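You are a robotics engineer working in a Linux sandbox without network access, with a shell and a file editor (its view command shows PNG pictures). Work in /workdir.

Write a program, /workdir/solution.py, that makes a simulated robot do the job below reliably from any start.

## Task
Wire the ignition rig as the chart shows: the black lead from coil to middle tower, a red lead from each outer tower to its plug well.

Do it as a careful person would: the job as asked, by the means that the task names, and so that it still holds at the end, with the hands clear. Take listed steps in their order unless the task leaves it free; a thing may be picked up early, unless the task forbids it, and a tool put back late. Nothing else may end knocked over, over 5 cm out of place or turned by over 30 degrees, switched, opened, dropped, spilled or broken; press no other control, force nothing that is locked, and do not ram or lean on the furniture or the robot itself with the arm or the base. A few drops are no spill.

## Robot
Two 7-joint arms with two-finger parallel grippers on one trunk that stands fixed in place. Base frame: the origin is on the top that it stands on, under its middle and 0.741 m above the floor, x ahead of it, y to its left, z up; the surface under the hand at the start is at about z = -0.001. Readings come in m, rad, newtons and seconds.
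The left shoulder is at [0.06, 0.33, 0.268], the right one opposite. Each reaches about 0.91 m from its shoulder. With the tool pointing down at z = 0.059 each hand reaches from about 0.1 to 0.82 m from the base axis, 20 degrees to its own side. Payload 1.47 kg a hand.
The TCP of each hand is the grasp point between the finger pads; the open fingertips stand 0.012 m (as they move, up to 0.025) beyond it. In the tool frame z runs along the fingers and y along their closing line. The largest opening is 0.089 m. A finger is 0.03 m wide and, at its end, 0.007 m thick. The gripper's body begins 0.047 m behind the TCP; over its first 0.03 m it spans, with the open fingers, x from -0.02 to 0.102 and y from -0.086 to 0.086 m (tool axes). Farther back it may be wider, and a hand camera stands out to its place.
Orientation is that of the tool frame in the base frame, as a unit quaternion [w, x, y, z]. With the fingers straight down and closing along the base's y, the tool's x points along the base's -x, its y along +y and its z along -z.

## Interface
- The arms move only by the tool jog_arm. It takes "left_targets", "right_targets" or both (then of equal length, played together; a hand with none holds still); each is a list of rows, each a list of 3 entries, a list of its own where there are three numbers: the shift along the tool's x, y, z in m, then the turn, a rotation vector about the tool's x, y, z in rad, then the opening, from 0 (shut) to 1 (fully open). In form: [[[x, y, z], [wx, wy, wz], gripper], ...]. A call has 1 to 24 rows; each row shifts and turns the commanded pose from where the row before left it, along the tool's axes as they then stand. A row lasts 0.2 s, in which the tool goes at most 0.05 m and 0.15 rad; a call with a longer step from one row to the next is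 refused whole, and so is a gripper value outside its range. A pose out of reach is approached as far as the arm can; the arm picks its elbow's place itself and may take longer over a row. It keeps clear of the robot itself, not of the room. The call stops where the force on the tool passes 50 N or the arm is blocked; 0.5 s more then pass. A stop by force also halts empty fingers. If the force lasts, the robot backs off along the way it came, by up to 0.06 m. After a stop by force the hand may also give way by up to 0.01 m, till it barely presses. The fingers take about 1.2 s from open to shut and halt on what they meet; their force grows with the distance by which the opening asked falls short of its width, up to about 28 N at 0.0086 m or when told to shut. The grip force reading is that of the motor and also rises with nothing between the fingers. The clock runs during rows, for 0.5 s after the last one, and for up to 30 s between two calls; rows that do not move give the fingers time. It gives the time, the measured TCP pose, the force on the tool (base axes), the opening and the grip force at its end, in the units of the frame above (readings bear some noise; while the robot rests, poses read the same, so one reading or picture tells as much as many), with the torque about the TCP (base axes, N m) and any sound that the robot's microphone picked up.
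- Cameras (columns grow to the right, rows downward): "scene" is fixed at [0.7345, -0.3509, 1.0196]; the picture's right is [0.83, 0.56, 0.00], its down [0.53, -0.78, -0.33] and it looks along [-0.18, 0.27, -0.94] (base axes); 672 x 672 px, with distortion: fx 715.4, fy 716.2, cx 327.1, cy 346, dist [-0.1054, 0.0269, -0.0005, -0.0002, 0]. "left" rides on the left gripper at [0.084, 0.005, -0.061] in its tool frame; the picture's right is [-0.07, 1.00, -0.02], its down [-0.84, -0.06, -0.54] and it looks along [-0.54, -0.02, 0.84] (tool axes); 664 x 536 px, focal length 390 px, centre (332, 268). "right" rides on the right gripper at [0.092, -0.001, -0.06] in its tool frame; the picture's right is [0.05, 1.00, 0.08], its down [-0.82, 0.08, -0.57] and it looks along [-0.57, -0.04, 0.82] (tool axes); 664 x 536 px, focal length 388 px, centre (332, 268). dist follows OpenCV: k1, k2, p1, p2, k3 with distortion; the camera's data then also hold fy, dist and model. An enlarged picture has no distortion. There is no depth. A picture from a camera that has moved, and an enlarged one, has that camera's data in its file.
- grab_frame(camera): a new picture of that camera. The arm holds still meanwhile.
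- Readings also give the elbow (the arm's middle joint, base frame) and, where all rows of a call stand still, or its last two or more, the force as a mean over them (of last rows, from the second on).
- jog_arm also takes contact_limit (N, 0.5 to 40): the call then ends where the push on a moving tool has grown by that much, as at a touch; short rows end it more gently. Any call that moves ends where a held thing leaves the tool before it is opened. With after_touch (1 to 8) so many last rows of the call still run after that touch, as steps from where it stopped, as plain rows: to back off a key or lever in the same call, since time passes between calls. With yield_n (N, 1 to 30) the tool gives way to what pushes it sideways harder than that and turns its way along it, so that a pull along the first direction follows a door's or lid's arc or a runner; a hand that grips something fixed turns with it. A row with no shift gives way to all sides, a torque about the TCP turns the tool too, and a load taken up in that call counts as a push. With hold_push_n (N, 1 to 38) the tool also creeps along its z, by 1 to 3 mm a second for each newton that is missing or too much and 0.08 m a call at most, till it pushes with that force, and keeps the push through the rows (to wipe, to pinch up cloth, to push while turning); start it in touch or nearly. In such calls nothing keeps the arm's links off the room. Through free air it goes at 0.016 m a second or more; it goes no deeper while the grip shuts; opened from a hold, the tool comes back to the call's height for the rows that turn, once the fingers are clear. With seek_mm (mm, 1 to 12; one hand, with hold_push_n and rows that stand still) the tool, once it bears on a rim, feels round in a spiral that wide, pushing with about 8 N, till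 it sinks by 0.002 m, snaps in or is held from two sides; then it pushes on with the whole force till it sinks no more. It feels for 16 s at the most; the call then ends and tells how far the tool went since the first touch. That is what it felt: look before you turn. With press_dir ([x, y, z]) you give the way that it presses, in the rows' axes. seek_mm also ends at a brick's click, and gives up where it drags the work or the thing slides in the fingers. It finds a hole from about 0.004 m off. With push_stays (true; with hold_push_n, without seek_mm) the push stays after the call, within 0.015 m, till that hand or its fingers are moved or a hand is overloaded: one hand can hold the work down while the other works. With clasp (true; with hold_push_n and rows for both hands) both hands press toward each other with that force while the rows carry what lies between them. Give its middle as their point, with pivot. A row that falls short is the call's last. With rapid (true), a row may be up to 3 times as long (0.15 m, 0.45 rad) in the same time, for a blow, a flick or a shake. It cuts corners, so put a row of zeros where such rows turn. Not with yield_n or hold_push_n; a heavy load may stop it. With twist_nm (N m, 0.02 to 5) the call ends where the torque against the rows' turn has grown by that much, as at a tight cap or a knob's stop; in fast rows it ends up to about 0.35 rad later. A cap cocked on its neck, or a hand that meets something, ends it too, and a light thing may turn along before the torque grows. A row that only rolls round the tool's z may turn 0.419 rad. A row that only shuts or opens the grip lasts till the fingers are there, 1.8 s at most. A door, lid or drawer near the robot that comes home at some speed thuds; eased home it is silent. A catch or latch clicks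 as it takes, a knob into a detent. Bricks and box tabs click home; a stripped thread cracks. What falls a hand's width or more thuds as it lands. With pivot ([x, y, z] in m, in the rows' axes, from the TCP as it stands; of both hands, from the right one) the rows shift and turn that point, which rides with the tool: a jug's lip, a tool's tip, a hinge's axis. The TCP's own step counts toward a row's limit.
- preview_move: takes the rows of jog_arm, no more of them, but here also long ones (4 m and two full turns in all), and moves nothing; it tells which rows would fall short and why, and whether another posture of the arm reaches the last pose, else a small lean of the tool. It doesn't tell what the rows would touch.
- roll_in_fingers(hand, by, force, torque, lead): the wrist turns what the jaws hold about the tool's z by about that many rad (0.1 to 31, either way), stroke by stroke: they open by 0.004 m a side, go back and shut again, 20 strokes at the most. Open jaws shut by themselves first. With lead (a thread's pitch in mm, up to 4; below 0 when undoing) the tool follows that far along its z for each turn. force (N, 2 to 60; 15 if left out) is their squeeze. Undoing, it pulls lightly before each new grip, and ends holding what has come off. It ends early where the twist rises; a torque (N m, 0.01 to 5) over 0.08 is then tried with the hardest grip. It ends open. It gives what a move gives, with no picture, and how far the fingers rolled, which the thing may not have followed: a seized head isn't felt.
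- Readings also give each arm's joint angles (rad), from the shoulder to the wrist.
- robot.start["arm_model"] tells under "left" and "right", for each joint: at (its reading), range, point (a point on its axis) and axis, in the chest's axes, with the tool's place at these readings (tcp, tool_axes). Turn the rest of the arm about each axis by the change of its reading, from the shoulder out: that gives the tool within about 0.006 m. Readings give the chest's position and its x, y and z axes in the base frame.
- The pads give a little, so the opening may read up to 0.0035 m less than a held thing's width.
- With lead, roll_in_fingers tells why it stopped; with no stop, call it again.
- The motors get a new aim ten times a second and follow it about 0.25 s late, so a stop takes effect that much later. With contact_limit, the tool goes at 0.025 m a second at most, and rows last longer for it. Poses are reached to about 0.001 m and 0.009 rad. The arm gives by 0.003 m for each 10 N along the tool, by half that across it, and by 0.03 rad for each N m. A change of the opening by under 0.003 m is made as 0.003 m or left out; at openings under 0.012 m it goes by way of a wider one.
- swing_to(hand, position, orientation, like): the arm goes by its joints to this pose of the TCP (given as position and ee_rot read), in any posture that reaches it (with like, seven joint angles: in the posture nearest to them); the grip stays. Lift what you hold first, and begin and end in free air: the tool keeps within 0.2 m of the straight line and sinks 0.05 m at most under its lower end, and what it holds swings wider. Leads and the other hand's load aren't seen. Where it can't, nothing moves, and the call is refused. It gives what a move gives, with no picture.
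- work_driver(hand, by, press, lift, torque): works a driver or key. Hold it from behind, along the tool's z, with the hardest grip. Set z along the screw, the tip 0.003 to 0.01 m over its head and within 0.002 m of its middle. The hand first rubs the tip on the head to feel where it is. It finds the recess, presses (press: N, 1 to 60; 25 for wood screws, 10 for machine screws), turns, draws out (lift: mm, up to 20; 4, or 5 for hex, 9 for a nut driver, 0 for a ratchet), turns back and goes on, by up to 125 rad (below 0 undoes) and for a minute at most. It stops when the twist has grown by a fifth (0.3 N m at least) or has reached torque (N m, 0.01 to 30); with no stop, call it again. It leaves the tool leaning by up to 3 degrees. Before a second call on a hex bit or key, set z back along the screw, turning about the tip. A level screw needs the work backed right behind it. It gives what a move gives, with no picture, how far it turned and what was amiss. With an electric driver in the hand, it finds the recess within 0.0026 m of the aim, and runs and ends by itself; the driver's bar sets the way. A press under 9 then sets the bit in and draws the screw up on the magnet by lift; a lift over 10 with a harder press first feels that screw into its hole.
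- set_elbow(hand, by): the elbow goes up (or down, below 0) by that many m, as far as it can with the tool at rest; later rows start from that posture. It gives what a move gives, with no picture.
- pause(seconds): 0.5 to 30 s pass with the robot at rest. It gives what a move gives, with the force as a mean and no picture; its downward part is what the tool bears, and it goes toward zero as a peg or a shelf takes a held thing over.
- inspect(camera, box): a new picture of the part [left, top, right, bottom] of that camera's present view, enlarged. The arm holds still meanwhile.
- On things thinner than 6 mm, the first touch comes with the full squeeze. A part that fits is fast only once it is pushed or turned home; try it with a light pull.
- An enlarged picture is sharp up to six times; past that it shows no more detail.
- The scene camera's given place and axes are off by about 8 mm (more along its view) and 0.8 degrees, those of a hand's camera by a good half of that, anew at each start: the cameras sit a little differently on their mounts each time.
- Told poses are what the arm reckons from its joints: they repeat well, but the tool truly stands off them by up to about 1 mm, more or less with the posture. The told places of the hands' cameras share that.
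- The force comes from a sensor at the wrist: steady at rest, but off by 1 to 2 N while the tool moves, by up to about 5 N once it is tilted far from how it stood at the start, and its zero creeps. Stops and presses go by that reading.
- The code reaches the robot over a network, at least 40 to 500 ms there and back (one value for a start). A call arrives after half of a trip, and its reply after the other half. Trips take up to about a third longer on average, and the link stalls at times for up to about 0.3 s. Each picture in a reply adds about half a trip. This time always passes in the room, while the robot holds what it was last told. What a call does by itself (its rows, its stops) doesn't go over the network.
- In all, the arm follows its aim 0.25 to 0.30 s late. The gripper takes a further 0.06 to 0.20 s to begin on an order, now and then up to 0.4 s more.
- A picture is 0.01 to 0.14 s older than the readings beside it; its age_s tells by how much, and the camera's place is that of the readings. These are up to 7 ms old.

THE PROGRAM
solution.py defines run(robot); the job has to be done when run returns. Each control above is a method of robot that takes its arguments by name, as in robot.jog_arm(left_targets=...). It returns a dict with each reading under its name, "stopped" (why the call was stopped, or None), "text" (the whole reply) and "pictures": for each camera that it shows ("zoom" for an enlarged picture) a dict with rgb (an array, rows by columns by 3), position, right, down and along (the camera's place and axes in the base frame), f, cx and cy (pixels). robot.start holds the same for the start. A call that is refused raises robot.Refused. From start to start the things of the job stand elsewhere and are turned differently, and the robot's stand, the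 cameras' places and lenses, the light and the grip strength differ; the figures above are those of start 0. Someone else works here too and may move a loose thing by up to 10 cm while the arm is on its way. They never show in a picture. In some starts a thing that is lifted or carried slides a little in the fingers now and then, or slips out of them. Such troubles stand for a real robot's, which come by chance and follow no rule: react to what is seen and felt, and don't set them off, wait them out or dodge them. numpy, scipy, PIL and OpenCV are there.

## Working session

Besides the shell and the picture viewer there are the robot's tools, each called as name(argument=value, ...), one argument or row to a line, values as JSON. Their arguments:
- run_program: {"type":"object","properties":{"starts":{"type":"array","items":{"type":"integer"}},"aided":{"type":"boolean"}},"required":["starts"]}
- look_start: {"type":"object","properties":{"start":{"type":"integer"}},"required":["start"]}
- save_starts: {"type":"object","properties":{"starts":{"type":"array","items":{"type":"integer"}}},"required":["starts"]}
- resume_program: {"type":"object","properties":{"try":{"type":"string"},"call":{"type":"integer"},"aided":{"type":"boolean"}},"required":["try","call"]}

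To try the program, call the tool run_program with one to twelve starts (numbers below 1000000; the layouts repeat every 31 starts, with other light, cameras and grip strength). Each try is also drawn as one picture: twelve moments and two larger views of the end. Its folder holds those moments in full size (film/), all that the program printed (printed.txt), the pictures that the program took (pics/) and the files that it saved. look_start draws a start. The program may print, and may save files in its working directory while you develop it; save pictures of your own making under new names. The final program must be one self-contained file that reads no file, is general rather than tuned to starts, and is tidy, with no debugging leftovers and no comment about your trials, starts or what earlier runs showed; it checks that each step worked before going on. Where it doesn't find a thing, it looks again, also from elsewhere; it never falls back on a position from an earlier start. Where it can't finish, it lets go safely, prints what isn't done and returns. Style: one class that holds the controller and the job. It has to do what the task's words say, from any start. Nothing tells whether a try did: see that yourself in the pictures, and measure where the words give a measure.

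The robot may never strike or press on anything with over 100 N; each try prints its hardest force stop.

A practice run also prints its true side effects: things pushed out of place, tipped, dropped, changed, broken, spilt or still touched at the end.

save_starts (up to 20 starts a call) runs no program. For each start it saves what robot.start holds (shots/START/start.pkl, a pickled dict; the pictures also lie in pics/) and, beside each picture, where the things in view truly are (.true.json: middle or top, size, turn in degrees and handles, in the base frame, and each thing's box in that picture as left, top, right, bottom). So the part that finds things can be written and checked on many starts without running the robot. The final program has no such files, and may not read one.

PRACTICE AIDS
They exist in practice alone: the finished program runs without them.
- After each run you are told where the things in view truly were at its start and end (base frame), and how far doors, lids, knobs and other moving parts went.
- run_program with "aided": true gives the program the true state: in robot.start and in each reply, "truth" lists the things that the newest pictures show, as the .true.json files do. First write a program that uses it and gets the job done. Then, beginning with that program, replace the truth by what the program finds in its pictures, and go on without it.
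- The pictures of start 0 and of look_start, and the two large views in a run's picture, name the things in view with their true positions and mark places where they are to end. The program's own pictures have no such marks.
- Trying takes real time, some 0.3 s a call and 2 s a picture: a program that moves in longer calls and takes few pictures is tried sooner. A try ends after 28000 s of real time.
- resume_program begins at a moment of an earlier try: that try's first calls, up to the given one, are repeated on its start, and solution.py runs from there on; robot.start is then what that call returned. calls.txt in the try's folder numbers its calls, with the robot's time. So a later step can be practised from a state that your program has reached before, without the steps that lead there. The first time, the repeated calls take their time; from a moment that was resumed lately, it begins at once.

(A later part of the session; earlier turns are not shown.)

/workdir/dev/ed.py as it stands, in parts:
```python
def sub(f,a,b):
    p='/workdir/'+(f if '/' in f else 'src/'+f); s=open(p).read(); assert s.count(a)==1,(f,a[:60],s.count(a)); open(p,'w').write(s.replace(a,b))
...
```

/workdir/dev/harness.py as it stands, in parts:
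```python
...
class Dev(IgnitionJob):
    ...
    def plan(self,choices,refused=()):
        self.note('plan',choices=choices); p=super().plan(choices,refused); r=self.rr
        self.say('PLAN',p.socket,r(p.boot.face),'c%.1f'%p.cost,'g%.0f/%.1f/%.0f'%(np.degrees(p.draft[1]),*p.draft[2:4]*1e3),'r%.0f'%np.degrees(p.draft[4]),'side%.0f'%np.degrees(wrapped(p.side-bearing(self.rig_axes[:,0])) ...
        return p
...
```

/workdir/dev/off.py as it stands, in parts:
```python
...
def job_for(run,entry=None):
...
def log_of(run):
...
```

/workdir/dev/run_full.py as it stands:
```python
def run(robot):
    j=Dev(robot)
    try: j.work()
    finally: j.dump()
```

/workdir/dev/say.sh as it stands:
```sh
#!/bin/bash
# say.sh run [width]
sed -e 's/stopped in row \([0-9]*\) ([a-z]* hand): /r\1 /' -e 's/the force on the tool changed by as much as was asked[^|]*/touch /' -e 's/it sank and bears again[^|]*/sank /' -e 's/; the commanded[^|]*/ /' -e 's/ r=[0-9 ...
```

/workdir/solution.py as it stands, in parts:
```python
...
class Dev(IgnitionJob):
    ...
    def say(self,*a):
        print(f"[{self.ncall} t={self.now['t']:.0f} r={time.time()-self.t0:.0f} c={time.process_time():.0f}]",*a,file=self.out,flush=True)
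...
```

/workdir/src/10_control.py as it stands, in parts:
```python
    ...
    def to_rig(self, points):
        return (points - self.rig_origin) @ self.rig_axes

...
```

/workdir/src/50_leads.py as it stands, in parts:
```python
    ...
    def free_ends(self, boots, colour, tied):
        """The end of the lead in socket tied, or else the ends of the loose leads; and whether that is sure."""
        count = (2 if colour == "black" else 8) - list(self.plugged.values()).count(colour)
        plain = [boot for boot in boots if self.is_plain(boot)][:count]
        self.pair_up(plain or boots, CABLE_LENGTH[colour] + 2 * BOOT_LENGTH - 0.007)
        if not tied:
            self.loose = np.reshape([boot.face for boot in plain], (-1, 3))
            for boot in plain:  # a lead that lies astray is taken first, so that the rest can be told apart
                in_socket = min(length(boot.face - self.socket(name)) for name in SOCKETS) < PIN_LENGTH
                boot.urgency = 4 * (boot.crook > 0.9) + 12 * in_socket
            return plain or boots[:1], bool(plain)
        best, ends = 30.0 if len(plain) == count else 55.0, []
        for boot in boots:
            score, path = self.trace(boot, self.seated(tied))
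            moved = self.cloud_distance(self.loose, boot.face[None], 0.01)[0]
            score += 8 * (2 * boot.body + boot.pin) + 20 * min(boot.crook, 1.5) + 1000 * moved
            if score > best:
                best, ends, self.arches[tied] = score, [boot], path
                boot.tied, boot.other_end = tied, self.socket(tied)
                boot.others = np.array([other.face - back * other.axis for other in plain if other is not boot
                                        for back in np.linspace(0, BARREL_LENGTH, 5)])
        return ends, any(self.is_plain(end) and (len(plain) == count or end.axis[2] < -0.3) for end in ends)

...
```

run_program(
  starts=[15,25,29,30],
  aided=true,
)

```text
start 15: the program ran to its end; ended at 200 s after 99 calls; force stops 0; side effects: none; picture: runs/020_start15/film.png
truly, at the start (base frame, m): coil lead middle [0.563, -0.13, 0.01]; black lead boot middle [0.404, -0.148, 0.014], turned 99.0 degrees; black lead boot middle [0.722, -0.111, 0.014], turned -87.0 degrees; red plug lead middle [0.475, -0.113, 0.01]; red lead boot middle [0.237, -0.14, 0.014], turned -89.0 degrees; red lead boot middle [0.714, -0.084, 0.014], turned -92.0 degrees; red plug lead middle [0.641, -0.066, 0.01]; red lead boot middle [0.403, -0.094, 0.014], turned -107.0 degrees; red lead boot middle [0.879, -0.038, 0.014], turned 113.0 degrees; red plug lead middle [0.469, -0.059, 0.01]; red lead boot middle [0.231, -0.087, 0.014], turned -89.0 degrees; red lead boot middle [0.707, -0.031, 0.014], turned -92.0 degrees; red plug lead middle [0.635, -0.012, 0.01]; red lead boot middle [0.396, -0.04, 0.014], turned -107.0 degrees; red lead boot middle [0.873, 0.016, 0.014], turned 113.0 degrees; ignition rig middle [0.574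, -0.225, 0.062], turned 7.0 degrees
truly, at the end (base frame, m): coil lead middle [0.564, -0.134, 0.01]; black lead boot middle [0.405, -0.151, 0.014], turned 95.0 degrees; black lead boot middle [0.723, -0.115, 0.014], turned 96.0 degrees; red plug lead middle [0.476, -0.113, 0.01]; red lead boot middle [0.237, -0.14, 0.014], turned -101.0 degrees; red lead boot middle [0.714, -0.086, 0.014], turned -83.0 degrees; red plug lead middle [0.64, -0.067, 0.01]; red lead boot middle [0.402, -0.098, 0.014], turned -158.0 degrees; red lead boot middle [0.879, -0.038, 0.014], turned -164.0 degrees; red plug lead middle [0.469, -0.059, 0.01]; red lead boot middle [0.231, -0.087, 0.014], turned -108.0 degrees; red lead boot middle [0.708, -0.032, 0.014], turned -83.0 degrees; red plug lead middle [0.635, -0.012, 0.01]; red lead boot middle [0.396, -0.04, 0.014], turned -138.0 degrees; red lead boot middle [0.873, 0.016, 0.014], turned -154.0 degrees; ignition board middle [0.566, -0.153, 0.002], turned 7.0 degrees

start 25: the program ran to its end; ended at 201 s after 113 calls; force stops 0; side effects: none; picture: runs/020_start25/film.png
truly, at the start (base frame, m): coil lead middle [0.566, 0.187, 0.012]; black lead boot middle [0.726, 0.178, 0.016], turned -91.0 degrees; black lead boot middle [0.406, 0.194, 0.016], turned 84.0 degrees; red plug lead middle [0.65, 0.155, 0.012]; red lead boot middle [0.89, 0.143, 0.016], turned 81.0 degrees; red lead boot middle [0.41, 0.167, 0.016], turned 76.0 degrees; red plug lead middle [0.479, 0.137, 0.012]; red lead boot middle [0.718, 0.125, 0.016], turned 68.0 degrees; red lead boot middle [0.239, 0.148, 0.016], turned -76.0 degrees; red plug lead middle [0.647, 0.101, 0.012]; red lead boot middle [0.887, 0.089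, 0.016], turned 81.0 degrees; red lead boot middle [0.407, 0.113, 0.016], turned 76.0 degrees; red plug lead middle [0.476, 0.083, 0.012]; red lead boot middle [0.716, 0.071, 0.016], turned 68.0 degrees; red lead boot middle [0.236, 0.094, 0.016], turned -76.0 degrees; ignition rig middle [0.571, 0.282, 0.063], turned 177.0 degrees
truly, at the end (base frame, m): coil lead middle [0.567, 0.191, 0.012]; black lead boot middle [0.726, 0.182, 0.016], turned -92.0 degrees; black lead boot middle [0.407, 0.201, 0.016], turned 86.0 degrees; red plug lead middle [0.648, 0.16, 0.012]; red lead boot middle [0.888, 0.143, 0.016], turned 76.0 degrees; red lead boot middle [0.408, 0.179, 0.016], turned 86.0 degrees; red plug lead middle [0.479, 0.138, 0.012]; red lead boot middle [0.718, 0.129, 0.016], turned -92.0 degrees; red lead boot middle [0.239, 0.148, 0.016], turned 60.0 degrees; red plug lead middle [0.647, 0.102, 0.012]; red lead boot middle [0.887, 0.089, 0.016], turned 69.0 degrees; red lead boot middle [0.407, 0.115, 0.016], turned -87.0 degrees; red plug lead middle [0.476, 0.083, 0.012]; red lead boot middle [0.716, 0.071, 0.016], turned 45.0 degrees; red lead boot middle [0.236, 0.095, 0.016], turned 39.0 degrees; ignition board middle [0.567, 0.21, 0.003], turned 177.0 degrees

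start 29: the program ran to its end; ended at 188 s after 100 calls; force stops 0; side effects: none; picture: runs/020_start29/film.png
truly, at the start (base frame, m): coil lead middle [0.52, 0.158, 0.01]; black lead boot middle [0.68, 0.152, 0.014], turned -90.0 degrees; black lead boot middle [0.36, 0.162, 0.014], turned 85.0 degrees; red plug lead middle [0.604, 0.127, 0.01]; red lead boot middle [0.844, 0.12, 0.014], turned 82.0 degrees; red lead boot middle [0.364, 0.135, 0.014], turned 77.0 degrees; red plug lead middle [0.433, 0.106, 0.01]; red lead boot middle [0.673, 0.098, 0.014], turned 69.0 degrees; red lead boot middle [0.193, 0.114, 0.014], turned -75.0 degrees; red plug lead middle [0.602, 0.074, 0.01]; red lead boot middle [0.842, 0.066, 0.014], turned 82.0 degrees; red lead boot middle [0.362, 0.081, 0.014], turned 77.0 degrees; red plug lead middle [0.431, 0.052, 0.01]; red lead boot middle [0.671, 0.044, 0.014], turned 69.0 degrees; red lead boot middle [0.191, 0.06, 0.014], turned -75.0 degrees; ignition chart middle [0.488, -0.311, 0.13], turned 178.0 degrees
truly, at the end (base frame, m): coil lead middle [0.52, 0.162, 0.01]; black lead boot middle [0.68, 0.158, 0.014], turned -92.0 degrees; black lead boot middle [0.36, 0.167, 0.014], turned -93.0 degrees; red plug lead middle [0.601, 0.128, 0.01]; red lead boot middle [0.841, 0.12, 0.014], turned 61.0 degrees; red lead boot middle [0.361, 0.137, 0.014], turned 88.0 degrees; red plug lead middle [0.433, 0.107, 0.01]; red lead boot middle [0.673, 0.103, 0.014], turned -91.0 degrees; red lead boot middle [0.193, 0.114, 0.014], turned 45.0 degrees; red plug lead middle [0.602, 0.074, 0.01]; red lead boot middle [0.842, 0.066, 0.014], turned 53.0 degrees; red lead boot middle [0.362, 0.084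, 0.014], turned 88.0 degrees; red plug lead middle [0.431, 0.052, 0.01]; red lead boot middle [0.671, 0.044, 0.014], turned 53.0 degrees; red lead boot middle [0.191, 0.06, 0.014], turned -33.0 degrees; ignition board middle [0.521, 0.181, 0.001], turned 178.0 degrees

start 30: the program ran to its end; ended at 190 s after 100 calls; force stops 0; side effects: none; picture: runs/020_start30/film.png
truly, at the start (base frame, m): coil lead middle [0.549, -0.172, 0.005]; black lead boot middle [0.389, -0.172, 0.009], turned 93.0 degrees; black lead boot middle [0.709, -0.17, 0.009], turned -93.0 degrees; red plug lead middle [0.464, -0.145, 0.005]; red lead boot middle [0.223, -0.146, 0.009], turned -96.0 degrees; red lead boot middle [0.704, -0.143, 0.009], turned -101.0 degrees; red plug lead middle [0.633, -0.117, 0.005]; red lead boot middle [0.393, -0.118, 0.009], turned -109.0 degrees; red lead boot middle [0.873, -0.115, 0.009], turned 107.0 degrees; red plug lead middle [0.463, -0.091, 0.005]; red lead boot middle [0.223, -0.092, 0.009], turned -96.0 degrees; red lead boot middle [0.703, -0.089, 0.009], turned -101.0 degrees; red plug lead middle [0.633, -0.063, 0.005]; red lead boot middle [0.393, -0.064, 0.009], turned -109.0 degrees; red lead boot middle [0.873, -0.061, 0.009], turned 107.0 degrees; ignition rig middle [0.549, -0.267, 0.057], turned 0.0 degrees
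truly, at the end (base frame, m): coil lead middle [0.549, -0.176, 0.005]; black lead boot middle [0.389, -0.178, 0.009], turned 91.0 degrees; black lead boot middle [0.709, -0.174, 0.009], turned -90.0 degrees; red plug lead middle [0.464, -0.145, 0.005]; red lead boot middle [0.224, -0.146, 0.009], turned -108.0 degrees; red lead boot middle [0.704, -0.145, 0.009], turned -90.0 degrees; red plug lead middle [0.634, -0.117, 0.005]; red lead boot middle [0.394, -0.122, 0.009], turned -88.0 degrees; red lead boot middle [0.874, -0.115, 0.009], turned 123.0 degrees; red plug lead middle [0.463, -0.091, 0.005]; red lead boot middle [0.223, -0.092, 0.009], turned -105.0 degrees; red lead boot middle [0.703, -0.091, 0.009], turned -90.0 degrees; red plug lead middle [0.633, -0.063, 0.005]; red lead boot middle [0.393, -0.064, 0.009], turned -139.0 degrees; red lead boot middle [0.873, -0.061, 0.009], turned 168.0 degrees; ignition board middle [0.549, -0.195, -0.003], turned 0.0 degrees
```

```bash
cd /workdir; for r in 15 25 29 30; do echo "== $r"; dev/say.sh 020_start$r 110 | grep -E "PLAN|shove|touch|PICK|left the|force" | sed -e 's/^\[[0-9]* t=[0-9]*\] //' -e 's/side.*//' | tr '\n' '|' | sed 's/PLAN/\n/g'; echo; done
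```

```text
== 15

 middle [173,96,8] c4.2 g6/5.1/4 r0 |shove [0.0,-4.0,0.0]|PICKED True 0.0168|
 middle [-171,96,7] c8.8 g32/4.0/-6 r-6 |shove [-0.0,-4.0,0.0]|PICKED True 0.0168|
 B [168,177,7] c5.1 g37/5.3/-6 r0 |shove [0.0,-2.0,0.0]|PICKED True 0.0168|
 B [168,123,8] c5.3 g43/6.2/-5 r0 |shove [0.0,-2.0,0.0]|PICKED True 0.0168|
 B [-166,150,8] c4.6 g10/5.1/1 r0 |shove [-0.0,-4.0,0.0]|PICKED True 0.0168|
== 25

 middle [171,96,8] c3.8 g1/4.2/3 r-4 |shove [0.0,-4.0,0.0]|PICKED True 0.0168|
 middle [-172,96,8] c5.7 g31/4.4/-6 r-7 |shove [0.0,-4.0,0.0]|PICKED True 0.0168|
 B [166,177,8] c2.6 g11/6.4/2 r0 |shove [0.0,-2.0,0.0]|PICKED True 0.0172|
 B [167,123,8] c3.0 g12/6.4/4 r-0 |shove [0.0,-4.0,0.0]|r4 touch  F [-0.2 -0.4  0.9] at [142,119,32]|shove [0.0,-8.0,0.0]|r3 touch  F [ 0.1 -0.1  0. ] at [143,116,33]|shove [0.0,-12.0,0.0]|r3 touch  F [-0.9 -1.1  2.1] at [143,112,35]|PICK FAILED 0.0248|PICKED False 0.0248|
 B [-167,150,8] c3.4 g60/6.6/-3 r-0 |shove [0.0,-4.0,0.0]|PICKED True 0.0168|
== 29

 middle [172,96,8] c7.1 g6/5.2/-5 r-2 |shove [0.0,-4.0,0.0]|PICKED True 0.0168|
 middle [-172,96,7] c4.6 g4/4.8/-5 r-3 |shove [0.0,-6.0,0.0]|PICKED True 0.0168|
 B [167,177,8] c3.7 g59/5.9/-2 r0 |shove [0.0,-2.0,0.0]|PICKED True 0.0168|
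 B [167,123,8] c4.3 g60/5.4/-0 r3 |shove [0.0,-2.0,0.0]|PICKED True 0.0168|
 B [-167,150,8] c4.3 g60/6.0/-4 r0 |shove [-0.0,-4.0,0.0]|PICKED True 0.0168|
== 30

 middle [-172,96,8] c7.9 g32/5.0/-1 r-6 |shove [0.0,-6.0,0.0]|PICKED True 0.0168|
 middle [172,96,8] c2.4 g8/6.7/-1 r0 |shove [-0.0,-4.0,0.0]|PICKED True 0.0168|
 B [167,178,8] c4.2 g60/6.2/-5 r0 |shove [0.0,-2.0,0.0]|PICKED True 0.0168|
 B [167,123,8] c4.6 g51/6.2/-5 r1 |shove [0.0,-2.0,0.0]|PICKED True 0.0168|
 B [-167,150,8] c3.9 g59/6.4/-4 r0 |shove [-0.0,-4.0,0.0]|PICKED True 0.0168|
```

```bash
cd /workdir/dev; export OMP_NUM_THREADS=1; python - <<'E'
from off import *
r='019_start27'
L=[l for l in log_of(r) if l.get('kind')=='plan']
for l in L[1::5]:
    j=job_for(r,l); p=j.plan(l['choices'])
    print(l['call'],p.socket,(j.to_rig(p.boot.face)*1e3).round(),'c%.1f'%p.cost,p.draft[1:7],(j.to_rig(p.landing)*1e3).round())
E
```

```text
62 middle [141. 313.  -2.] c9.3 [ 0.727  0.007 -0.005  0.     3.055  0.07 ] [161. 152.  -2.]
74 middle [160. -30.  19.] c181.5 [ 1.05   0.007 -0.006 -0.086  4.556  0.035] [134. 163.  19.]
86 middle [142. 313.  -0.] c8.5 [ 0.758  0.007 -0.005  0.077  3.175  0.071] [156. 155.  -0.]
98 middle [142. 313.  -1.] c8.9 [ 0.845  0.008 -0.006  0.028  3.205  0.069] [158. 153.  -1.]
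110 middle [142. 313.  -1.] c10.5 [ 0.608  0.006 -0.006  0.13   4.098  0.056] [171. 147.  19.]
122 middle [142. 313.  -1.] c13.1 [ 1.015  0.007 -0.005  0.     2.934  0.046] [179. 142.  19.]
```

```bash
cd /workdir/dev; python - <<'E'
from ed import *
sub('50_leads.py','return plain or boots[:1], bool(plain)','return plain or boots[:1], len(plain) == count')
E
python mk.py run_full.py; cd ..; python -m pyflakes solution.py 2>/dev/null | head; cat > dev/odd.sh <<'E'
#!/bin/bash
# odd.sh RUNNO [width] [extra pattern]
for d in /workdir/runs/$1_start*; do r=$(basename $d); echo "== $r $(tail -1 $d/calls.txt) $(cut -c1-40 $d/printed.txt | tail -1)"; /workdir/dev/say.sh $r ${2:-130} | grep -E "touch|FAILED|left the tool|MOVED|CAME|blocked|force|press False${3:+|$3}" | head -${4:-14}; done
E
chmod +x dev/odd.sh
```

```text
(no output)
```

run_program(
  starts=[62,63,64,65,67,68,69,70,71,72,27,26],
  aided=true,
)

```text
start 62: the program ran to its end; ended at 683 s after 418 calls; force stops 0; side effects: none; picture: runs/021_start62/film.png
truly, at the start (base frame, m): coil lead middle [0.555, -0.12, 0.011]; black lead boot middle [0.396, -0.136, 0.015], turned 98.0 degrees; black lead boot middle [0.714, -0.102, 0.015], turned -87.0 degrees; red plug lead middle [0.468, -0.101, 0.011]; red lead boot middle [0.229, -0.127, 0.015], turned -90.0 degrees; red lead boot middle [0.706, -0.076, 0.015], turned -95.0 degrees; red plug lead middle [0.634, -0.056, 0.011]; red lead boot middle [0.395, -0.082, 0.015], turned -103.0 degrees; red lead boot middle [0.872, -0.031, 0.015], turned 113.0 degrees; red plug lead middle [0.462, -0.048, 0.011]; red lead boot middle [0.223, -0.073, 0.015], turned -90.0 degrees; red lead boot middle [0.7, -0.022, 0.015], turned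 -95.0 degrees; red plug lead middle [0.628, -0.003, 0.011]; red lead boot middle [0.389, -0.028, 0.015], turned -103.0 degrees; red lead boot middle [0.866, 0.023, 0.015], turned 113.0 degrees; ignition rig middle [0.565, -0.215, 0.063], turned 6.0 degrees
truly, at the end (base frame, m): coil lead middle [0.702, -0.197, 0.217]; black lead boot middle [0.759, -0.193, 0.125], turned -151.0 degrees; black lead boot middle [0.65, -0.206, 0.131], turned -100.0 degrees; red plug lead middle [0.572, -0.206, 0.205]; red lead boot middle [0.671, -0.179, 0.122], turned -57.0 degrees; red lead boot middle [0.555, -0.215, 0.083], turned 28.0 degrees; red plug lead middle [0.605, -0.184, 0.174]; red lead boot middle [0.624, -0.184, 0.121], turned -19.0 degrees; red lead boot middle [0.496, -0.222, 0.083], turned 48.0 degrees; red plug lead middle [0.546, -0.232, 0.218]; red lead boot middle [0.676, -0.227, 0.121], turned 69.0 degrees; red lead boot middle [0.436, -0.228, 0.083], turned 51.0 degrees; red plug lead middle [0.5, -0.23, 0.217]; red lead boot middle [0.377, -0.235, 0.083], turned -39.0 degrees; red lead boot middle [0.628, -0.232, 0.121], turned 77.0 degrees; ignition chart middle [0.469, 0.346, 0.131], turned 6.0 degrees
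Wired: coil to middle, D to 2, 1 to A, B to 3, C to 4

start 63: the program ran to its end; ended at 972 s after 518 calls; force stops 0; side effects: none; picture: runs/021_start63/film.png
truly, at the start (base frame, m): coil lead middle [0.531, -0.166, 0.005]; black lead boot middle [0.371, -0.178, 0.009], turned 97.0 degrees; black lead boot middle [0.69, -0.153, 0.009], turned -89.0 degrees; red plug lead middle [0.444, -0.145, 0.005]; red lead boot middle [0.205, -0.165, 0.009], turned -92.0 degrees; red lead boot middle [0.683, -0.126, 0.009], turned -97.0 degrees; red plug lead middle [0.611, -0.105, 0.005]; red lead boot middle [0.372, -0.124, 0.009], turned -105.0 degrees; red lead boot middle [0.851, -0.085, 0.009], turned 112.0 degrees; red plug lead middle [0.44, -0.092, 0.005]; red lead boot middle [0.2, -0.111, 0.009], turned -92.0 degrees; red lead boot middle [0.679, -0.072, 0.009], turned -97.0 degrees; red plug lead middle [0.607, -0.051, 0.005]; red lead boot middle [0.368, -0.07, 0.009], turned -105.0 degrees; red lead boot middle [0.846, -0.032, 0.009], turned 112.0 degrees; ignition rig middle [0.539, -0.261, 0.057], turned 5.0 degrees
truly, at the end (base frame, m): coil lead middle [0.676, -0.247, 0.211]; black lead boot middle [0.734, -0.245, 0.119], turned -174.0 degrees; black lead boot middle [0.624, -0.255, 0.125], turned -112.0 degrees; red plug lead middle [0.567, -0.238, 0.22]; red lead boot middle [0.529, -0.262, 0.077], turned -125.0 degrees; red lead boot middle [0.646, -0.228, 0.115], turned 110.0 degrees; red plug lead middle [0.522, -0.278, 0.213]; red lead boot middle [0.65, -0.276, 0.115], turned 93.0 degrees; red lead boot middle [0.41, -0.271, 0.077], turned 70.0 degrees; red plug lead middle [0.57, -0.226, 0.197]; red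 lead boot middle [0.598, -0.233, 0.115], turned -27.0 degrees; red lead boot middle [0.47, -0.267, 0.077], turned 91.0 degrees; red plug lead middle [0.474, -0.276, 0.211]; red lead boot middle [0.35, -0.276, 0.077], turned -75.0 degrees; red lead boot middle [0.602, -0.28, 0.115], turned 134.0 degrees; ignition chart middle [0.536, 0.299, 0.125], turned 1.0 degrees
Wired: coil to middle, D to 2, 1 to A, B to 3, C to 4

start 64: the program ran to its end; ended at 712 s after 404 calls; force stops 0; side effects: none; picture: runs/021_start64/film.png
truly, at the start (base frame, m): coil lead middle [0.524, 0.115, 0.012]; black lead boot middle [0.683, 0.102, 0.016], turned -92.0 degrees; black lead boot middle [0.364, 0.128, 0.016], turned 82.0 degrees; red plug lead middle [0.606, 0.081, 0.012]; red lead boot middle [0.846, 0.061, 0.016], turned 79.0 degrees; red lead boot middle [0.367, 0.101, 0.016], turned 74.0 degrees; red plug lead middle [0.435, 0.068, 0.012]; red lead boot middle [0.674, 0.048, 0.016], turned 66.0 degrees; red lead boot middle [0.196, 0.088, 0.016], turned -78.0 degrees; red plug lead middle [0.602, 0.027, 0.012]; red lead boot middle [0.841, 0.007, 0.016], turned 79.0 degrees; red lead boot middle [0.363, 0.047, 0.016], turned 74.0 degrees; red plug lead middle [0.43, 0.014, 0.012]; red lead boot middle [0.67, -0.006, 0.016], turned 66.0 degrees; red lead boot middle [0.191, 0.034, 0.016], turned -78.0 degrees; ignition rig middle [0.532, 0.21, 0.064], turned 175.0 degrees
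truly, at the end (base frame, m): coil lead middle [0.395, 0.218, 0.218]; black lead boot middle [0.337, 0.227, 0.126], turned -76.0 degrees; black lead boot middle [0.448, 0.217, 0.132], turned 23.0 degrees; red plug lead middle [0.549, 0.2, 0.23]; red lead boot middle [0.602, 0.205, 0.084], turned 147.0 degrees; red lead boot middle [0.469, 0.192, 0.122], turned -136.0 degrees; red plug lead middle [0.602, 0.219, 0.217]; red lead boot middle [0.721, 0.195, 0.084], turned 69.0 degrees; red lead boot middle [0.474, 0.239, 0.122], turned -1.0 degrees; red plug lead middle [0.5, 0.197, 0.229]; red lead boot middle [0.542, 0.21, 0.084], turned 102.0 degrees; red lead boot middle [0.421, 0.196, 0.122], turned -116.0 degrees; red plug lead middle [0.553, 0.228, 0.22]; red lead boot middle [0.426, 0.244, 0.123], turned -112.0 degrees; red lead boot middle [0.661, 0.2, 0.084], turned -92.0 degrees; ignition chart middle [0.492, -0.344, 0.132], turned 175.0 degrees
Wired: coil to middle, D to 2, 1 to A, B to 3, C to 4

start 65: the program ran to its end; ended at 738 s after 430 calls; force stops 0; side effects: none; picture: runs/021_start65/film.png
truly, at the start (base frame, m): coil lead middle [0.534, 0.19, 0.01]; black lead boot middle [0.694, 0.181, 0.014], turned -91.0 degrees; black lead boot middle [0.374, 0.198, 0.014], turned 84.0 degrees; red plug lead middle [0.617, 0.158, 0.01]; red lead boot middle [0.857, 0.146, 0.014], turned 81.0 degrees; red lead boot middle [0.378, 0.171, 0.014], turned 76.0 degrees; red plug lead middle [0.447, 0.14, 0.01]; red lead boot middle [0.686, 0.128, 0.014], turned 68.0 degrees; red lead boot middle [0.207, 0.152, 0.014], turned -76.0 degrees; red plug lead middle [0.615, 0.104, 0.01]; red lead boot middle [0.855, 0.092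, 0.014], turned 81.0 degrees; red lead boot middle [0.375, 0.117, 0.014], turned 76.0 degrees; red plug lead middle [0.444, 0.086, 0.01]; red lead boot middle [0.683, 0.074, 0.014], turned 68.0 degrees; red lead boot middle [0.204, 0.098, 0.014], turned -76.0 degrees; ignition rig middle [0.539, 0.285, 0.062], turned 177.0 degrees
truly, at the end (base frame, m): coil lead middle [0.408, 0.282, 0.213]; black lead boot middle [0.344, 0.295, 0.124], turned -15.0 degrees; black lead boot middle [0.455, 0.289, 0.13], turned 120.0 degrees; red plug lead middle [0.506, 0.286, 0.199]; red lead boot middle [0.478, 0.265, 0.12], turned 140.0 degrees; red lead boot middle [0.609, 0.282, 0.082], turned 163.0 degrees; red plug lead middle [0.498, 0.258, 0.227]; red lead boot middle [0.55, 0.285, 0.082], turned 110.0 degrees; red lead boot middle [0.429, 0.267, 0.12], turned -131.0 degrees; red plug lead middle [0.553, 0.301, 0.218]; red lead boot middle [0.432, 0.315, 0.12], turned -122.0 degrees; red lead boot middle [0.669, 0.279, 0.082], turned -19.0 degrees; red plug lead middle [0.608, 0.293, 0.216]; red lead boot middle [0.729, 0.276, 0.082], turned 73.0 degrees; red lead boot middle [0.48, 0.312, 0.12], turned 12.0 degrees; ignition chart middle [0.544, -0.275, 0.13], turned 179.0 degrees
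Wired: coil to middle, D to 2, 1 to A, B to 3, C to 4

start 67: the program ran to its end; ended at 707 s after 412 calls; force stops 0; side effects: none; picture: runs/021_start67/film.png
truly, at the start (base frame, m): coil lead middle [0.533, -0.246, 0.009]; black lead boot middle [0.373, -0.234, 0.012], turned 88.0 degrees; black lead boot middle [0.692, -0.257, 0.012], turned -97.0 degrees; red plug lead middle [0.45, -0.213, 0.008]; red lead boot middle [0.21, -0.196, 0.012], turned -100.0 degrees; red lead boot middle [0.689, -0.229, 0.012], turned -105.0 degrees; red plug lead middle [0.621, -0.198, 0.008]; red lead boot middle [0.382, -0.181, 0.012], turned -113.0 degrees; red lead boot middle [0.861, -0.214, 0.012], turned 103.0 degrees; red plug lead middle [0.454, -0.159, 0.008]; red lead boot middle [0.214, -0.142, 0.012], turned -100.0 degrees; red lead boot middle [0.693, -0.176, 0.012], turned -105.0 degrees; red plug lead middle [0.625, -0.144, 0.008]; red lead boot middle [0.386, -0.127, 0.012], turned -113.0 degrees; red lead boot middle [0.865, -0.161, 0.012], turned 103.0 degrees; ignition rig middle [0.526, -0.341, 0.06], turned -4.0 degrees
truly, at the end (base frame, m): coil lead middle [0.667, -0.347, 0.214]; black lead boot middle [0.721, -0.355, 0.122], turned -171.0 degrees; black lead boot middle [0.611, -0.347, 0.128], turned -118.0 degrees; red plug lead middle [0.453, -0.348, 0.213]; red lead boot middle [0.337, -0.328, 0.08], turned -85.0 degrees; red lead boot middle [0.585, -0.37, 0.118], turned 123.0 degrees; red plug lead middle [0.54, -0.352, 0.175]; red lead boot middle [0.589, -0.322, 0.118], turned -36.0 degrees; red lead boot middle [0.456, -0.336, 0.08], turned -76.0 degrees; red plug lead middle [0.511, -0.356, 0.217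]; red lead boot middle [0.633, -0.373, 0.118], turned 53.0 degrees; red lead boot middle [0.397, -0.332, 0.081], turned 111.0 degrees; red plug lead middle [0.567, -0.332, 0.227]; red lead boot middle [0.516, -0.34, 0.08], turned -144.0 degrees; red lead boot middle [0.637, -0.325, 0.118], turned 71.0 degrees; ignition rig middle [0.526, -0.341, 0.06], turned -4.0 degrees
Wired: coil to middle, D to 2, 1 to A, B to 3, C to 4

start 68: the program ran to its end; ended at 950 s after 487 calls; force stops 0; side effects: none; picture: runs/021_start68/film.png
truly, at the start (base frame, m): coil lead middle [0.516, 0.134, 0.01]; black lead boot middle [0.676, 0.122, 0.014], turned -92.0 degrees; black lead boot middle [0.356, 0.145, 0.014], turned 82.0 degrees; red plug lead middle [0.599, 0.101, 0.01]; red lead boot middle [0.838, 0.084, 0.014], turned 81.0 degrees; red lead boot middle [0.359, 0.118, 0.014], turned 77.0 degrees; red plug lead middle [0.427, 0.086, 0.01]; red lead boot middle [0.667, 0.069, 0.014], turned 63.0 degrees; red lead boot middle [0.188, 0.103, 0.014], turned -78.0 degrees; red plug lead middle [0.595, 0.047, 0.01]; red lead boot middle [0.834, 0.03, 0.014], turned 81.0 degrees; red lead boot middle [0.356, 0.064, 0.014], turned 77.0 degrees; red plug lead middle [0.424, 0.032, 0.01]; red lead boot middle [0.663, 0.015, 0.014], turned 62.0 degrees; red lead boot middle [0.184, 0.049, 0.014], turned -78.0 degrees; ignition rig middle [0.523, 0.229, 0.061], turned 176.0 degrees
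truly, at the end (base frame, m): coil lead middle [0.387, 0.241, 0.215]; black lead boot middle [0.439, 0.236, 0.13], turned -115.0 degrees; black lead boot middle [0.328, 0.243, 0.124], turned 164.0 degrees; red plug lead middle [0.463, 0.219, 0.16]; red lead boot middle [0.533, 0.228, 0.081], turned -158.0 degrees; red lead boot middle [0.412, 0.213, 0.119], turned -119.0 degrees; red plug lead middle [0.585, 0.233, 0.215]; red lead boot middle [0.712, 0.216, 0.082], turned 69.0 degrees; red lead boot middle [0.464, 0.258, 0.12], turned -6.0 degrees; red plug lead middle [0.547, 0.255, 0.216]; red lead boot middle [0.593, 0.225, 0.082], turned -108.0 degrees; red lead boot middle [0.461, 0.21, 0.119], turned -141.0 degrees; red plug lead middle [0.543, 0.242, 0.217]; red lead boot middle [0.416, 0.262, 0.119], turned -104.0 degrees; red lead boot middle [0.653, 0.22, 0.081], turned -106.0 degrees; ignition chart middle [0.556, -0.332, 0.13], turned 176.0 degrees
Wired: coil to middle, D to 2, 1 to A, B to 3, C to 4

start 69: the program ran to its end; ended at 638 s after 402 calls; force stops 0; side effects: none; picture: runs/021_start69/film.png
truly, at the start (base frame, m): coil lead middle [0.542, -0.195, 0.004]; black lead boot middle [0.382, -0.189, 0.008], turned 90.0 degrees; black lead boot middle [0.702, -0.201, 0.008], turned -96.0 degrees; red plug lead middle [0.459, -0.165, 0.004]; red lead boot middle [0.219, -0.155, 0.008], turned -99.0 degrees; red lead boot middle [0.698, -0.174, 0.008], turned -104.0 degrees; red plug lead middle [0.629, -0.144, 0.004]; red lead boot middle [0.39, -0.135, 0.008], turned -112.0 degrees; red lead boot middle [0.869, -0.154, 0.008], turned 105.0 degrees; red plug lead middle [0.461, -0.111, 0.004]; red lead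 boot middle [0.221, -0.101, 0.008], turned -99.0 degrees; red lead boot middle [0.7, -0.12, 0.008], turned -104.0 degrees; red plug lead middle [0.631, -0.09, 0.004]; red lead boot middle [0.392, -0.081, 0.008], turned -112.0 degrees; red lead boot middle [0.871, -0.1, 0.008], turned 105.0 degrees; ignition rig middle [0.539, -0.291, 0.056], turned -2.0 degrees
truly, at the end (base frame, m): coil lead middle [0.676, -0.293, 0.21]; black lead boot middle [0.734, -0.298, 0.118], turned 164.0 degrees; black lead boot middle [0.623, -0.294, 0.124], turned -115.0 degrees; red plug lead middle [0.52, -0.307, 0.211]; red lead boot middle [0.647, -0.32, 0.114], turned 60.0 degrees; red lead boot middle [0.409, -0.286, 0.076], turned 29.0 degrees; red plug lead middle [0.611, -0.289, 0.154]; red lead boot middle [0.529, -0.29, 0.076], turned 17.0 degrees; red lead boot middle [0.649, -0.271, 0.114], turned 79.0 degrees; red plug lead middle [0.466, -0.3, 0.21]; red lead boot middle [0.349, -0.283, 0.076], turned -76.0 degrees; red lead boot middle [0.599, -0.317, 0.114], turned 103.0 degrees; red plug lead middle [0.556, -0.236, 0.193]; red lead boot middle [0.601, -0.27, 0.114], turned -35.0 degrees; red lead boot middle [0.469, -0.288, 0.076], turned 86.0 degrees; ignition chart middle [0.558, 0.269, 0.124], turned -4.0 degrees
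Wired: coil to middle, D to 2, 1 to A, B to 3, C to 4

start 70: the program ran to its end; ended at 1011 s after 629 calls; force stops 0; side effects: none; picture: runs/021_start70/film.png
truly, at the start (base frame, m): coil lead middle [0.504, -0.116, 0.007]; black lead boot middle [0.345, -0.133, 0.011], turned 98.0 degrees; black lead boot middle [0.663, -0.099, 0.011], turned -88.0 degrees; red plug lead middle [0.417, -0.098, 0.007]; red lead boot middle [0.178, -0.123, 0.011], turned -89.0 degrees; red lead boot middle [0.655, -0.073, 0.011], turned -93.0 degrees; red plug lead middle [0.583, -0.053, 0.007]; red lead boot middle [0.344, -0.078, 0.011], turned -107.0 degrees; red lead boot middle [0.822, -0.028, 0.011], turned 112.0 degrees; red plug lead middle [0.411, -0.044, 0.007]; red lead boot middle [0.172, -0.069, 0.011], turned -89.0 degrees; red lead boot middle [0.65, -0.019, 0.011], turned -93.0 degrees; red plug lead middle [0.577, 0.0, 0.007]; red lead boot middle [0.339, -0.025, 0.011], turned -107.0 degrees; red lead boot middle [0.816, 0.025, 0.011], turned 112.0 degrees; ignition rig middle [0.514, -0.211, 0.059], turned 6.0 degrees
truly, at the end (base frame, m): coil lead middle [0.654, -0.197, 0.212]; black lead boot middle [0.709, -0.191, 0.121], turned -138.0 degrees; black lead boot middle [0.598, -0.203, 0.127], turned -144.0 degrees; red plug lead middle [0.586, -0.194, 0.16]; red lead boot middle [0.504, -0.212, 0.08], turned 34.0 degrees; red lead boot middle [0.62, -0.176, 0.117], turned 84.0 degrees; red plug lead middle [0.551, -0.202, 0.164]; red lead boot middle [0.573, -0.182, 0.117], turned -15.0 degrees; red lead boot middle [0.445, -0.218, 0.079], turned 6.0 degrees; red plug lead middle [0.497, -0.23, 0.214]; red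 lead boot middle [0.625, -0.224, 0.117], turned 77.0 degrees; red lead boot middle [0.385, -0.225, 0.079], turned 45.0 degrees; red plug lead middle [0.451, -0.228, 0.213]; red lead boot middle [0.326, -0.231, 0.08], turned -64.0 degrees; red lead boot middle [0.577, -0.229, 0.117], turned 151.0 degrees; ignition chart middle [0.494, 0.346, 0.127], turned 7.0 degrees
Wired: coil to middle, D to 2, 1 to A, B to 3, C to 4

start 71: the program ran to its end; ended at 809 s after 449 calls; force stops 0; side effects: none; picture: runs/021_start71/film.png
truly, at the start (base frame, m): coil lead middle [0.557, 0.217, 0.006]; black lead boot middle [0.717, 0.213, 0.01], turned -89.0 degrees; black lead boot middle [0.397, 0.22, 0.01], turned 85.0 degrees; red plug lead middle [0.641, 0.188, 0.006]; red lead boot middle [0.881, 0.183, 0.01], turned 82.0 degrees; red lead boot middle [0.401, 0.193, 0.01], turned 77.0 degrees; red plug lead middle [0.471, 0.165, 0.006]; red lead boot middle [0.711, 0.159, 0.01], turned 69.0 degrees; red lead boot middle [0.231, 0.17, 0.01], turned -74.0 degrees; red plug lead middle [0.64, 0.134, 0.006]; red lead boot middle [0.88, 0.129, 0.01], turned 82.0 degrees; red lead boot middle [0.4, 0.139, 0.01], turned 77.0 degrees; red plug lead middle [0.47, 0.111, 0.006]; red lead boot middle [0.71, 0.105, 0.01], turned 69.0 degrees; red lead boot middle [0.23, 0.116, 0.01], turned -74.0 degrees; ignition rig middle [0.559, 0.313, 0.057], turned 179.0 degrees
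truly, at the end (base frame, m): coil lead middle [0.429, 0.311, 0.209]; black lead boot middle [0.364, 0.316, 0.119], turned 31.0 degrees; black lead boot middle [0.475, 0.315, 0.126], turned 106.0 degrees; red plug lead middle [0.631, 0.323, 0.211]; red lead boot middle [0.749, 0.309, 0.077], turned 69.0 degrees; red lead boot middle [0.499, 0.338, 0.115], turned 9.0 degrees; red plug lead middle [0.52, 0.295, 0.224]; red lead boot middle [0.57, 0.312, 0.077], turned 171.0 degrees; red lead boot middle [0.45, 0.291, 0.115], turned 160.0 degrees; red plug lead middle [0.58, 0.302, 0.223]; red lead boot middle [0.63, 0.311, 0.077], turned 107.0 degrees; red lead boot middle [0.497, 0.29, 0.116], turned -110.0 degrees; red plug lead middle [0.579, 0.33, 0.214]; red lead boot middle [0.451, 0.339, 0.115], turned -71.0 degrees; red lead boot middle [0.689, 0.31, 0.077], turned -32.0 degrees; ignition chart middle [0.545, -0.246, 0.126], turned 178.0 degrees
Wired: coil to middle, D to 2, 1 to A, B to 3, C to 4

start 72: the program ran to its end; ended at 909 s after 458 calls; force stops 0; side effects: none; picture: runs/021_start72/film.png
truly, at the start (base frame, m): coil lead middle [0.546, 0.187, 0.007]; black lead boot middle [0.706, 0.185, 0.011], turned -88.0 degrees; black lead boot middle [0.386, 0.188, 0.011], turned 86.0 degrees; red plug lead middle [0.631, 0.159, 0.007]; red lead boot middle [0.871, 0.157, 0.011], turned 83.0 degrees; red lead boot middle [0.391, 0.161, 0.011], turned 78.0 degrees; red plug lead middle [0.461, 0.133, 0.007]; red lead boot middle [0.701, 0.131, 0.011], turned 70.0 degrees; red lead boot middle [0.221, 0.135, 0.011], turned -73.0 degrees; red plug lead middle [0.63, 0.105, 0.007]; red lead boot middle [0.87, 0.103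, 0.011], turned 83.0 degrees; red lead boot middle [0.39, 0.107, 0.011], turned 78.0 degrees; red plug lead middle [0.46, 0.079, 0.007]; red lead boot middle [0.7, 0.077, 0.011], turned 70.0 degrees; red lead boot middle [0.22, 0.081, 0.011], turned -73.0 degrees; ignition chart middle [0.537, -0.279, 0.127], turned -180.0 degrees
truly, at the end (base frame, m): coil lead middle [0.406, 0.282, 0.212]; black lead boot middle [0.352, 0.285, 0.12], turned -52.0 degrees; black lead boot middle [0.462, 0.283, 0.126], turned -33.0 degrees; red plug lead middle [0.515, 0.266, 0.224]; red lead boot middle [0.557, 0.282, 0.078], turned 114.0 degrees; red lead boot middle [0.438, 0.259, 0.117], turned -113.0 degrees; red plug lead middle [0.565, 0.301, 0.215]; red lead boot middle [0.439, 0.308, 0.116], turned -88.0 degrees; red lead boot middle [0.677, 0.282, 0.079], turned -64.0 degrees; red plug lead middle [0.567, 0.274, 0.224]; red lead boot middle [0.618, 0.282, 0.078], turned 124.0 degrees; red lead boot middle [0.486, 0.259, 0.117], turned -130.0 degrees; red plug lead middle [0.616, 0.296, 0.212]; red lead boot middle [0.737, 0.281, 0.078], turned 75.0 degrees; red lead boot middle [0.487, 0.307, 0.116], turned 8.0 degrees; ignition chart middle [0.537, -0.279, 0.127], turned -180.0 degrees
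Wired: coil to middle, D to 2, 1 to A, B to 3, C to 4

start 27: the program ran to its end; ended at 681 s after 422 calls; force stops 0; side effects: none; picture: runs/021_start27/film.png
truly, at the start (base frame, m): coil lead middle [0.533, -0.159, 0.006]; black lead boot middle [0.374, -0.175, 0.009], turned 98.0 degrees; black lead boot middle [0.692, -0.141, 0.009], turned -87.0 degrees; red plug lead middle [0.446, -0.14, 0.005]; red lead boot middle [0.207, -0.166, 0.009], turned -90.0 degrees; red lead boot middle [0.684, -0.115, 0.009], turned -95.0 degrees; red plug lead middle [0.612, -0.095, 0.005]; red lead boot middle [0.373, -0.121, 0.009], turned -103.0 degrees; red lead boot middle [0.851, -0.069, 0.009], turned 113.0 degrees; red plug lead middle [0.44, -0.087, 0.005]; red lead boot middle [0.201, -0.112, 0.009], turned -90.0 degrees; red lead boot middle [0.679, -0.061, 0.009], turned -95.0 degrees; red plug lead middle [0.606, -0.042, 0.005]; red lead boot middle [0.367, -0.067, 0.009], turned -103.0 degrees; red lead boot middle [0.845, -0.016, 0.009], turned 113.0 degrees; ignition rig middle [0.543, -0.253, 0.057], turned 6.0 degrees
truly, at the end (base frame, m): coil lead middle [0.682, -0.234, 0.211]; black lead boot middle [0.738, -0.232, 0.119], turned -161.0 degrees; black lead boot middle [0.629, -0.244, 0.125], turned -92.0 degrees; red plug lead middle [0.473, -0.273, 0.21]; red lead boot middle [0.355, -0.274, 0.077], turned -67.0 degrees; red lead boot middle [0.607, -0.271, 0.115], turned 134.0 degrees; red plug lead middle [0.578, -0.243, 0.183]; red lead boot middle [0.601, -0.224, 0.115], turned -28.0 degrees; red lead boot middle [0.475, -0.261, 0.078], turned -56.0 degrees; red plug lead middle [0.535, -0.274, 0.213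]; red lead boot middle [0.655, -0.266, 0.115], turned 63.0 degrees; red lead boot middle [0.415, -0.267, 0.078], turned 58.0 degrees; red plug lead middle [0.603, -0.19, 0.197]; red lead boot middle [0.649, -0.218, 0.115], turned -63.0 degrees; red lead boot middle [0.534, -0.254, 0.077], turned 69.0 degrees; ignition chart middle [0.447, 0.307, 0.125], turned 1.0 degrees
Wired: coil to middle, D to 2, 1 to A, B to 3, C to 4

start 26: the program ran to its end; ended at 1251 s after 597 calls; force stops 1, the hardest at 50 N; side effects: none; picture: runs/021_start26/film.png
truly, at the start (base frame, m): coil lead middle [0.532, -0.189, 0.008]; black lead boot middle [0.372, -0.196, 0.012], turned 96.0 degrees; black lead boot middle [0.692, -0.181, 0.012], turned -91.0 degrees; red plug lead middle [0.446, -0.166, 0.008]; red lead boot middle [0.206, -0.176, 0.012], turned -105.0 degrees; red lead boot middle [0.686, -0.158, 0.012], turned 96.0 degrees; red plug lead middle [0.614, -0.131, 0.008]; red lead boot middle [0.374, -0.142, 0.012], turned -96.0 degrees; red lead boot middle [0.854, -0.12, 0.012], turned 113.0 degrees; red plug lead middle [0.443, -0.116, 0.008]; red lead boot middle [0.203, -0.124, 0.012], turned 93.0 degrees; red lead boot middle [0.683, -0.118, 0.012], turned -96.0 degrees; red plug lead middle [0.612, -0.081, 0.008]; red lead boot middle [0.372, -0.083, 0.013], turned -119.0 degrees; red lead boot middle [0.851, -0.063, 0.012], turned 96.0 degrees; ignition rig middle [0.536, -0.285, 0.059], turned 3.0 degrees
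truly, at the end (base frame, m): coil lead middle [0.675, -0.272, 0.213]; black lead boot middle [0.621, -0.28, 0.127], turned 35.0 degrees; black lead boot middle [0.732, -0.275, 0.121], turned -26.0 degrees; red plug lead middle [0.721, -0.229, 0.185]; red lead boot middle [0.647, -0.303, 0.117], turned 49.0 degrees; red lead boot middle [0.71, -0.157, 0.028], turned 50.0 degrees; red plug lead middle [0.614, -0.131, 0.008]; red lead boot middle [0.374, -0.142, 0.012], turned -99.0 degrees; red lead boot middle [0.854, -0.12, 0.012], turned -123.0 degrees; red plug lead middle [0.443, -0.115, 0.008]; red lead boot middle [0.203, -0.122, 0.012], turned -101.0 degrees; red lead boot middle [0.683, -0.116, 0.012], turned -121.0 degrees; red plug lead middle [0.612, -0.081, 0.009]; red lead boot middle [0.372, -0.084, 0.011], turned 89.0 degrees; red lead boot middle [0.852, -0.066, 0.011], turned -84.0 degrees
Not done: the red lead from D to 2, the red lead from 1 to A, the red lead from B to 3, the red lead from C to 4 (too many attempts failed).
```

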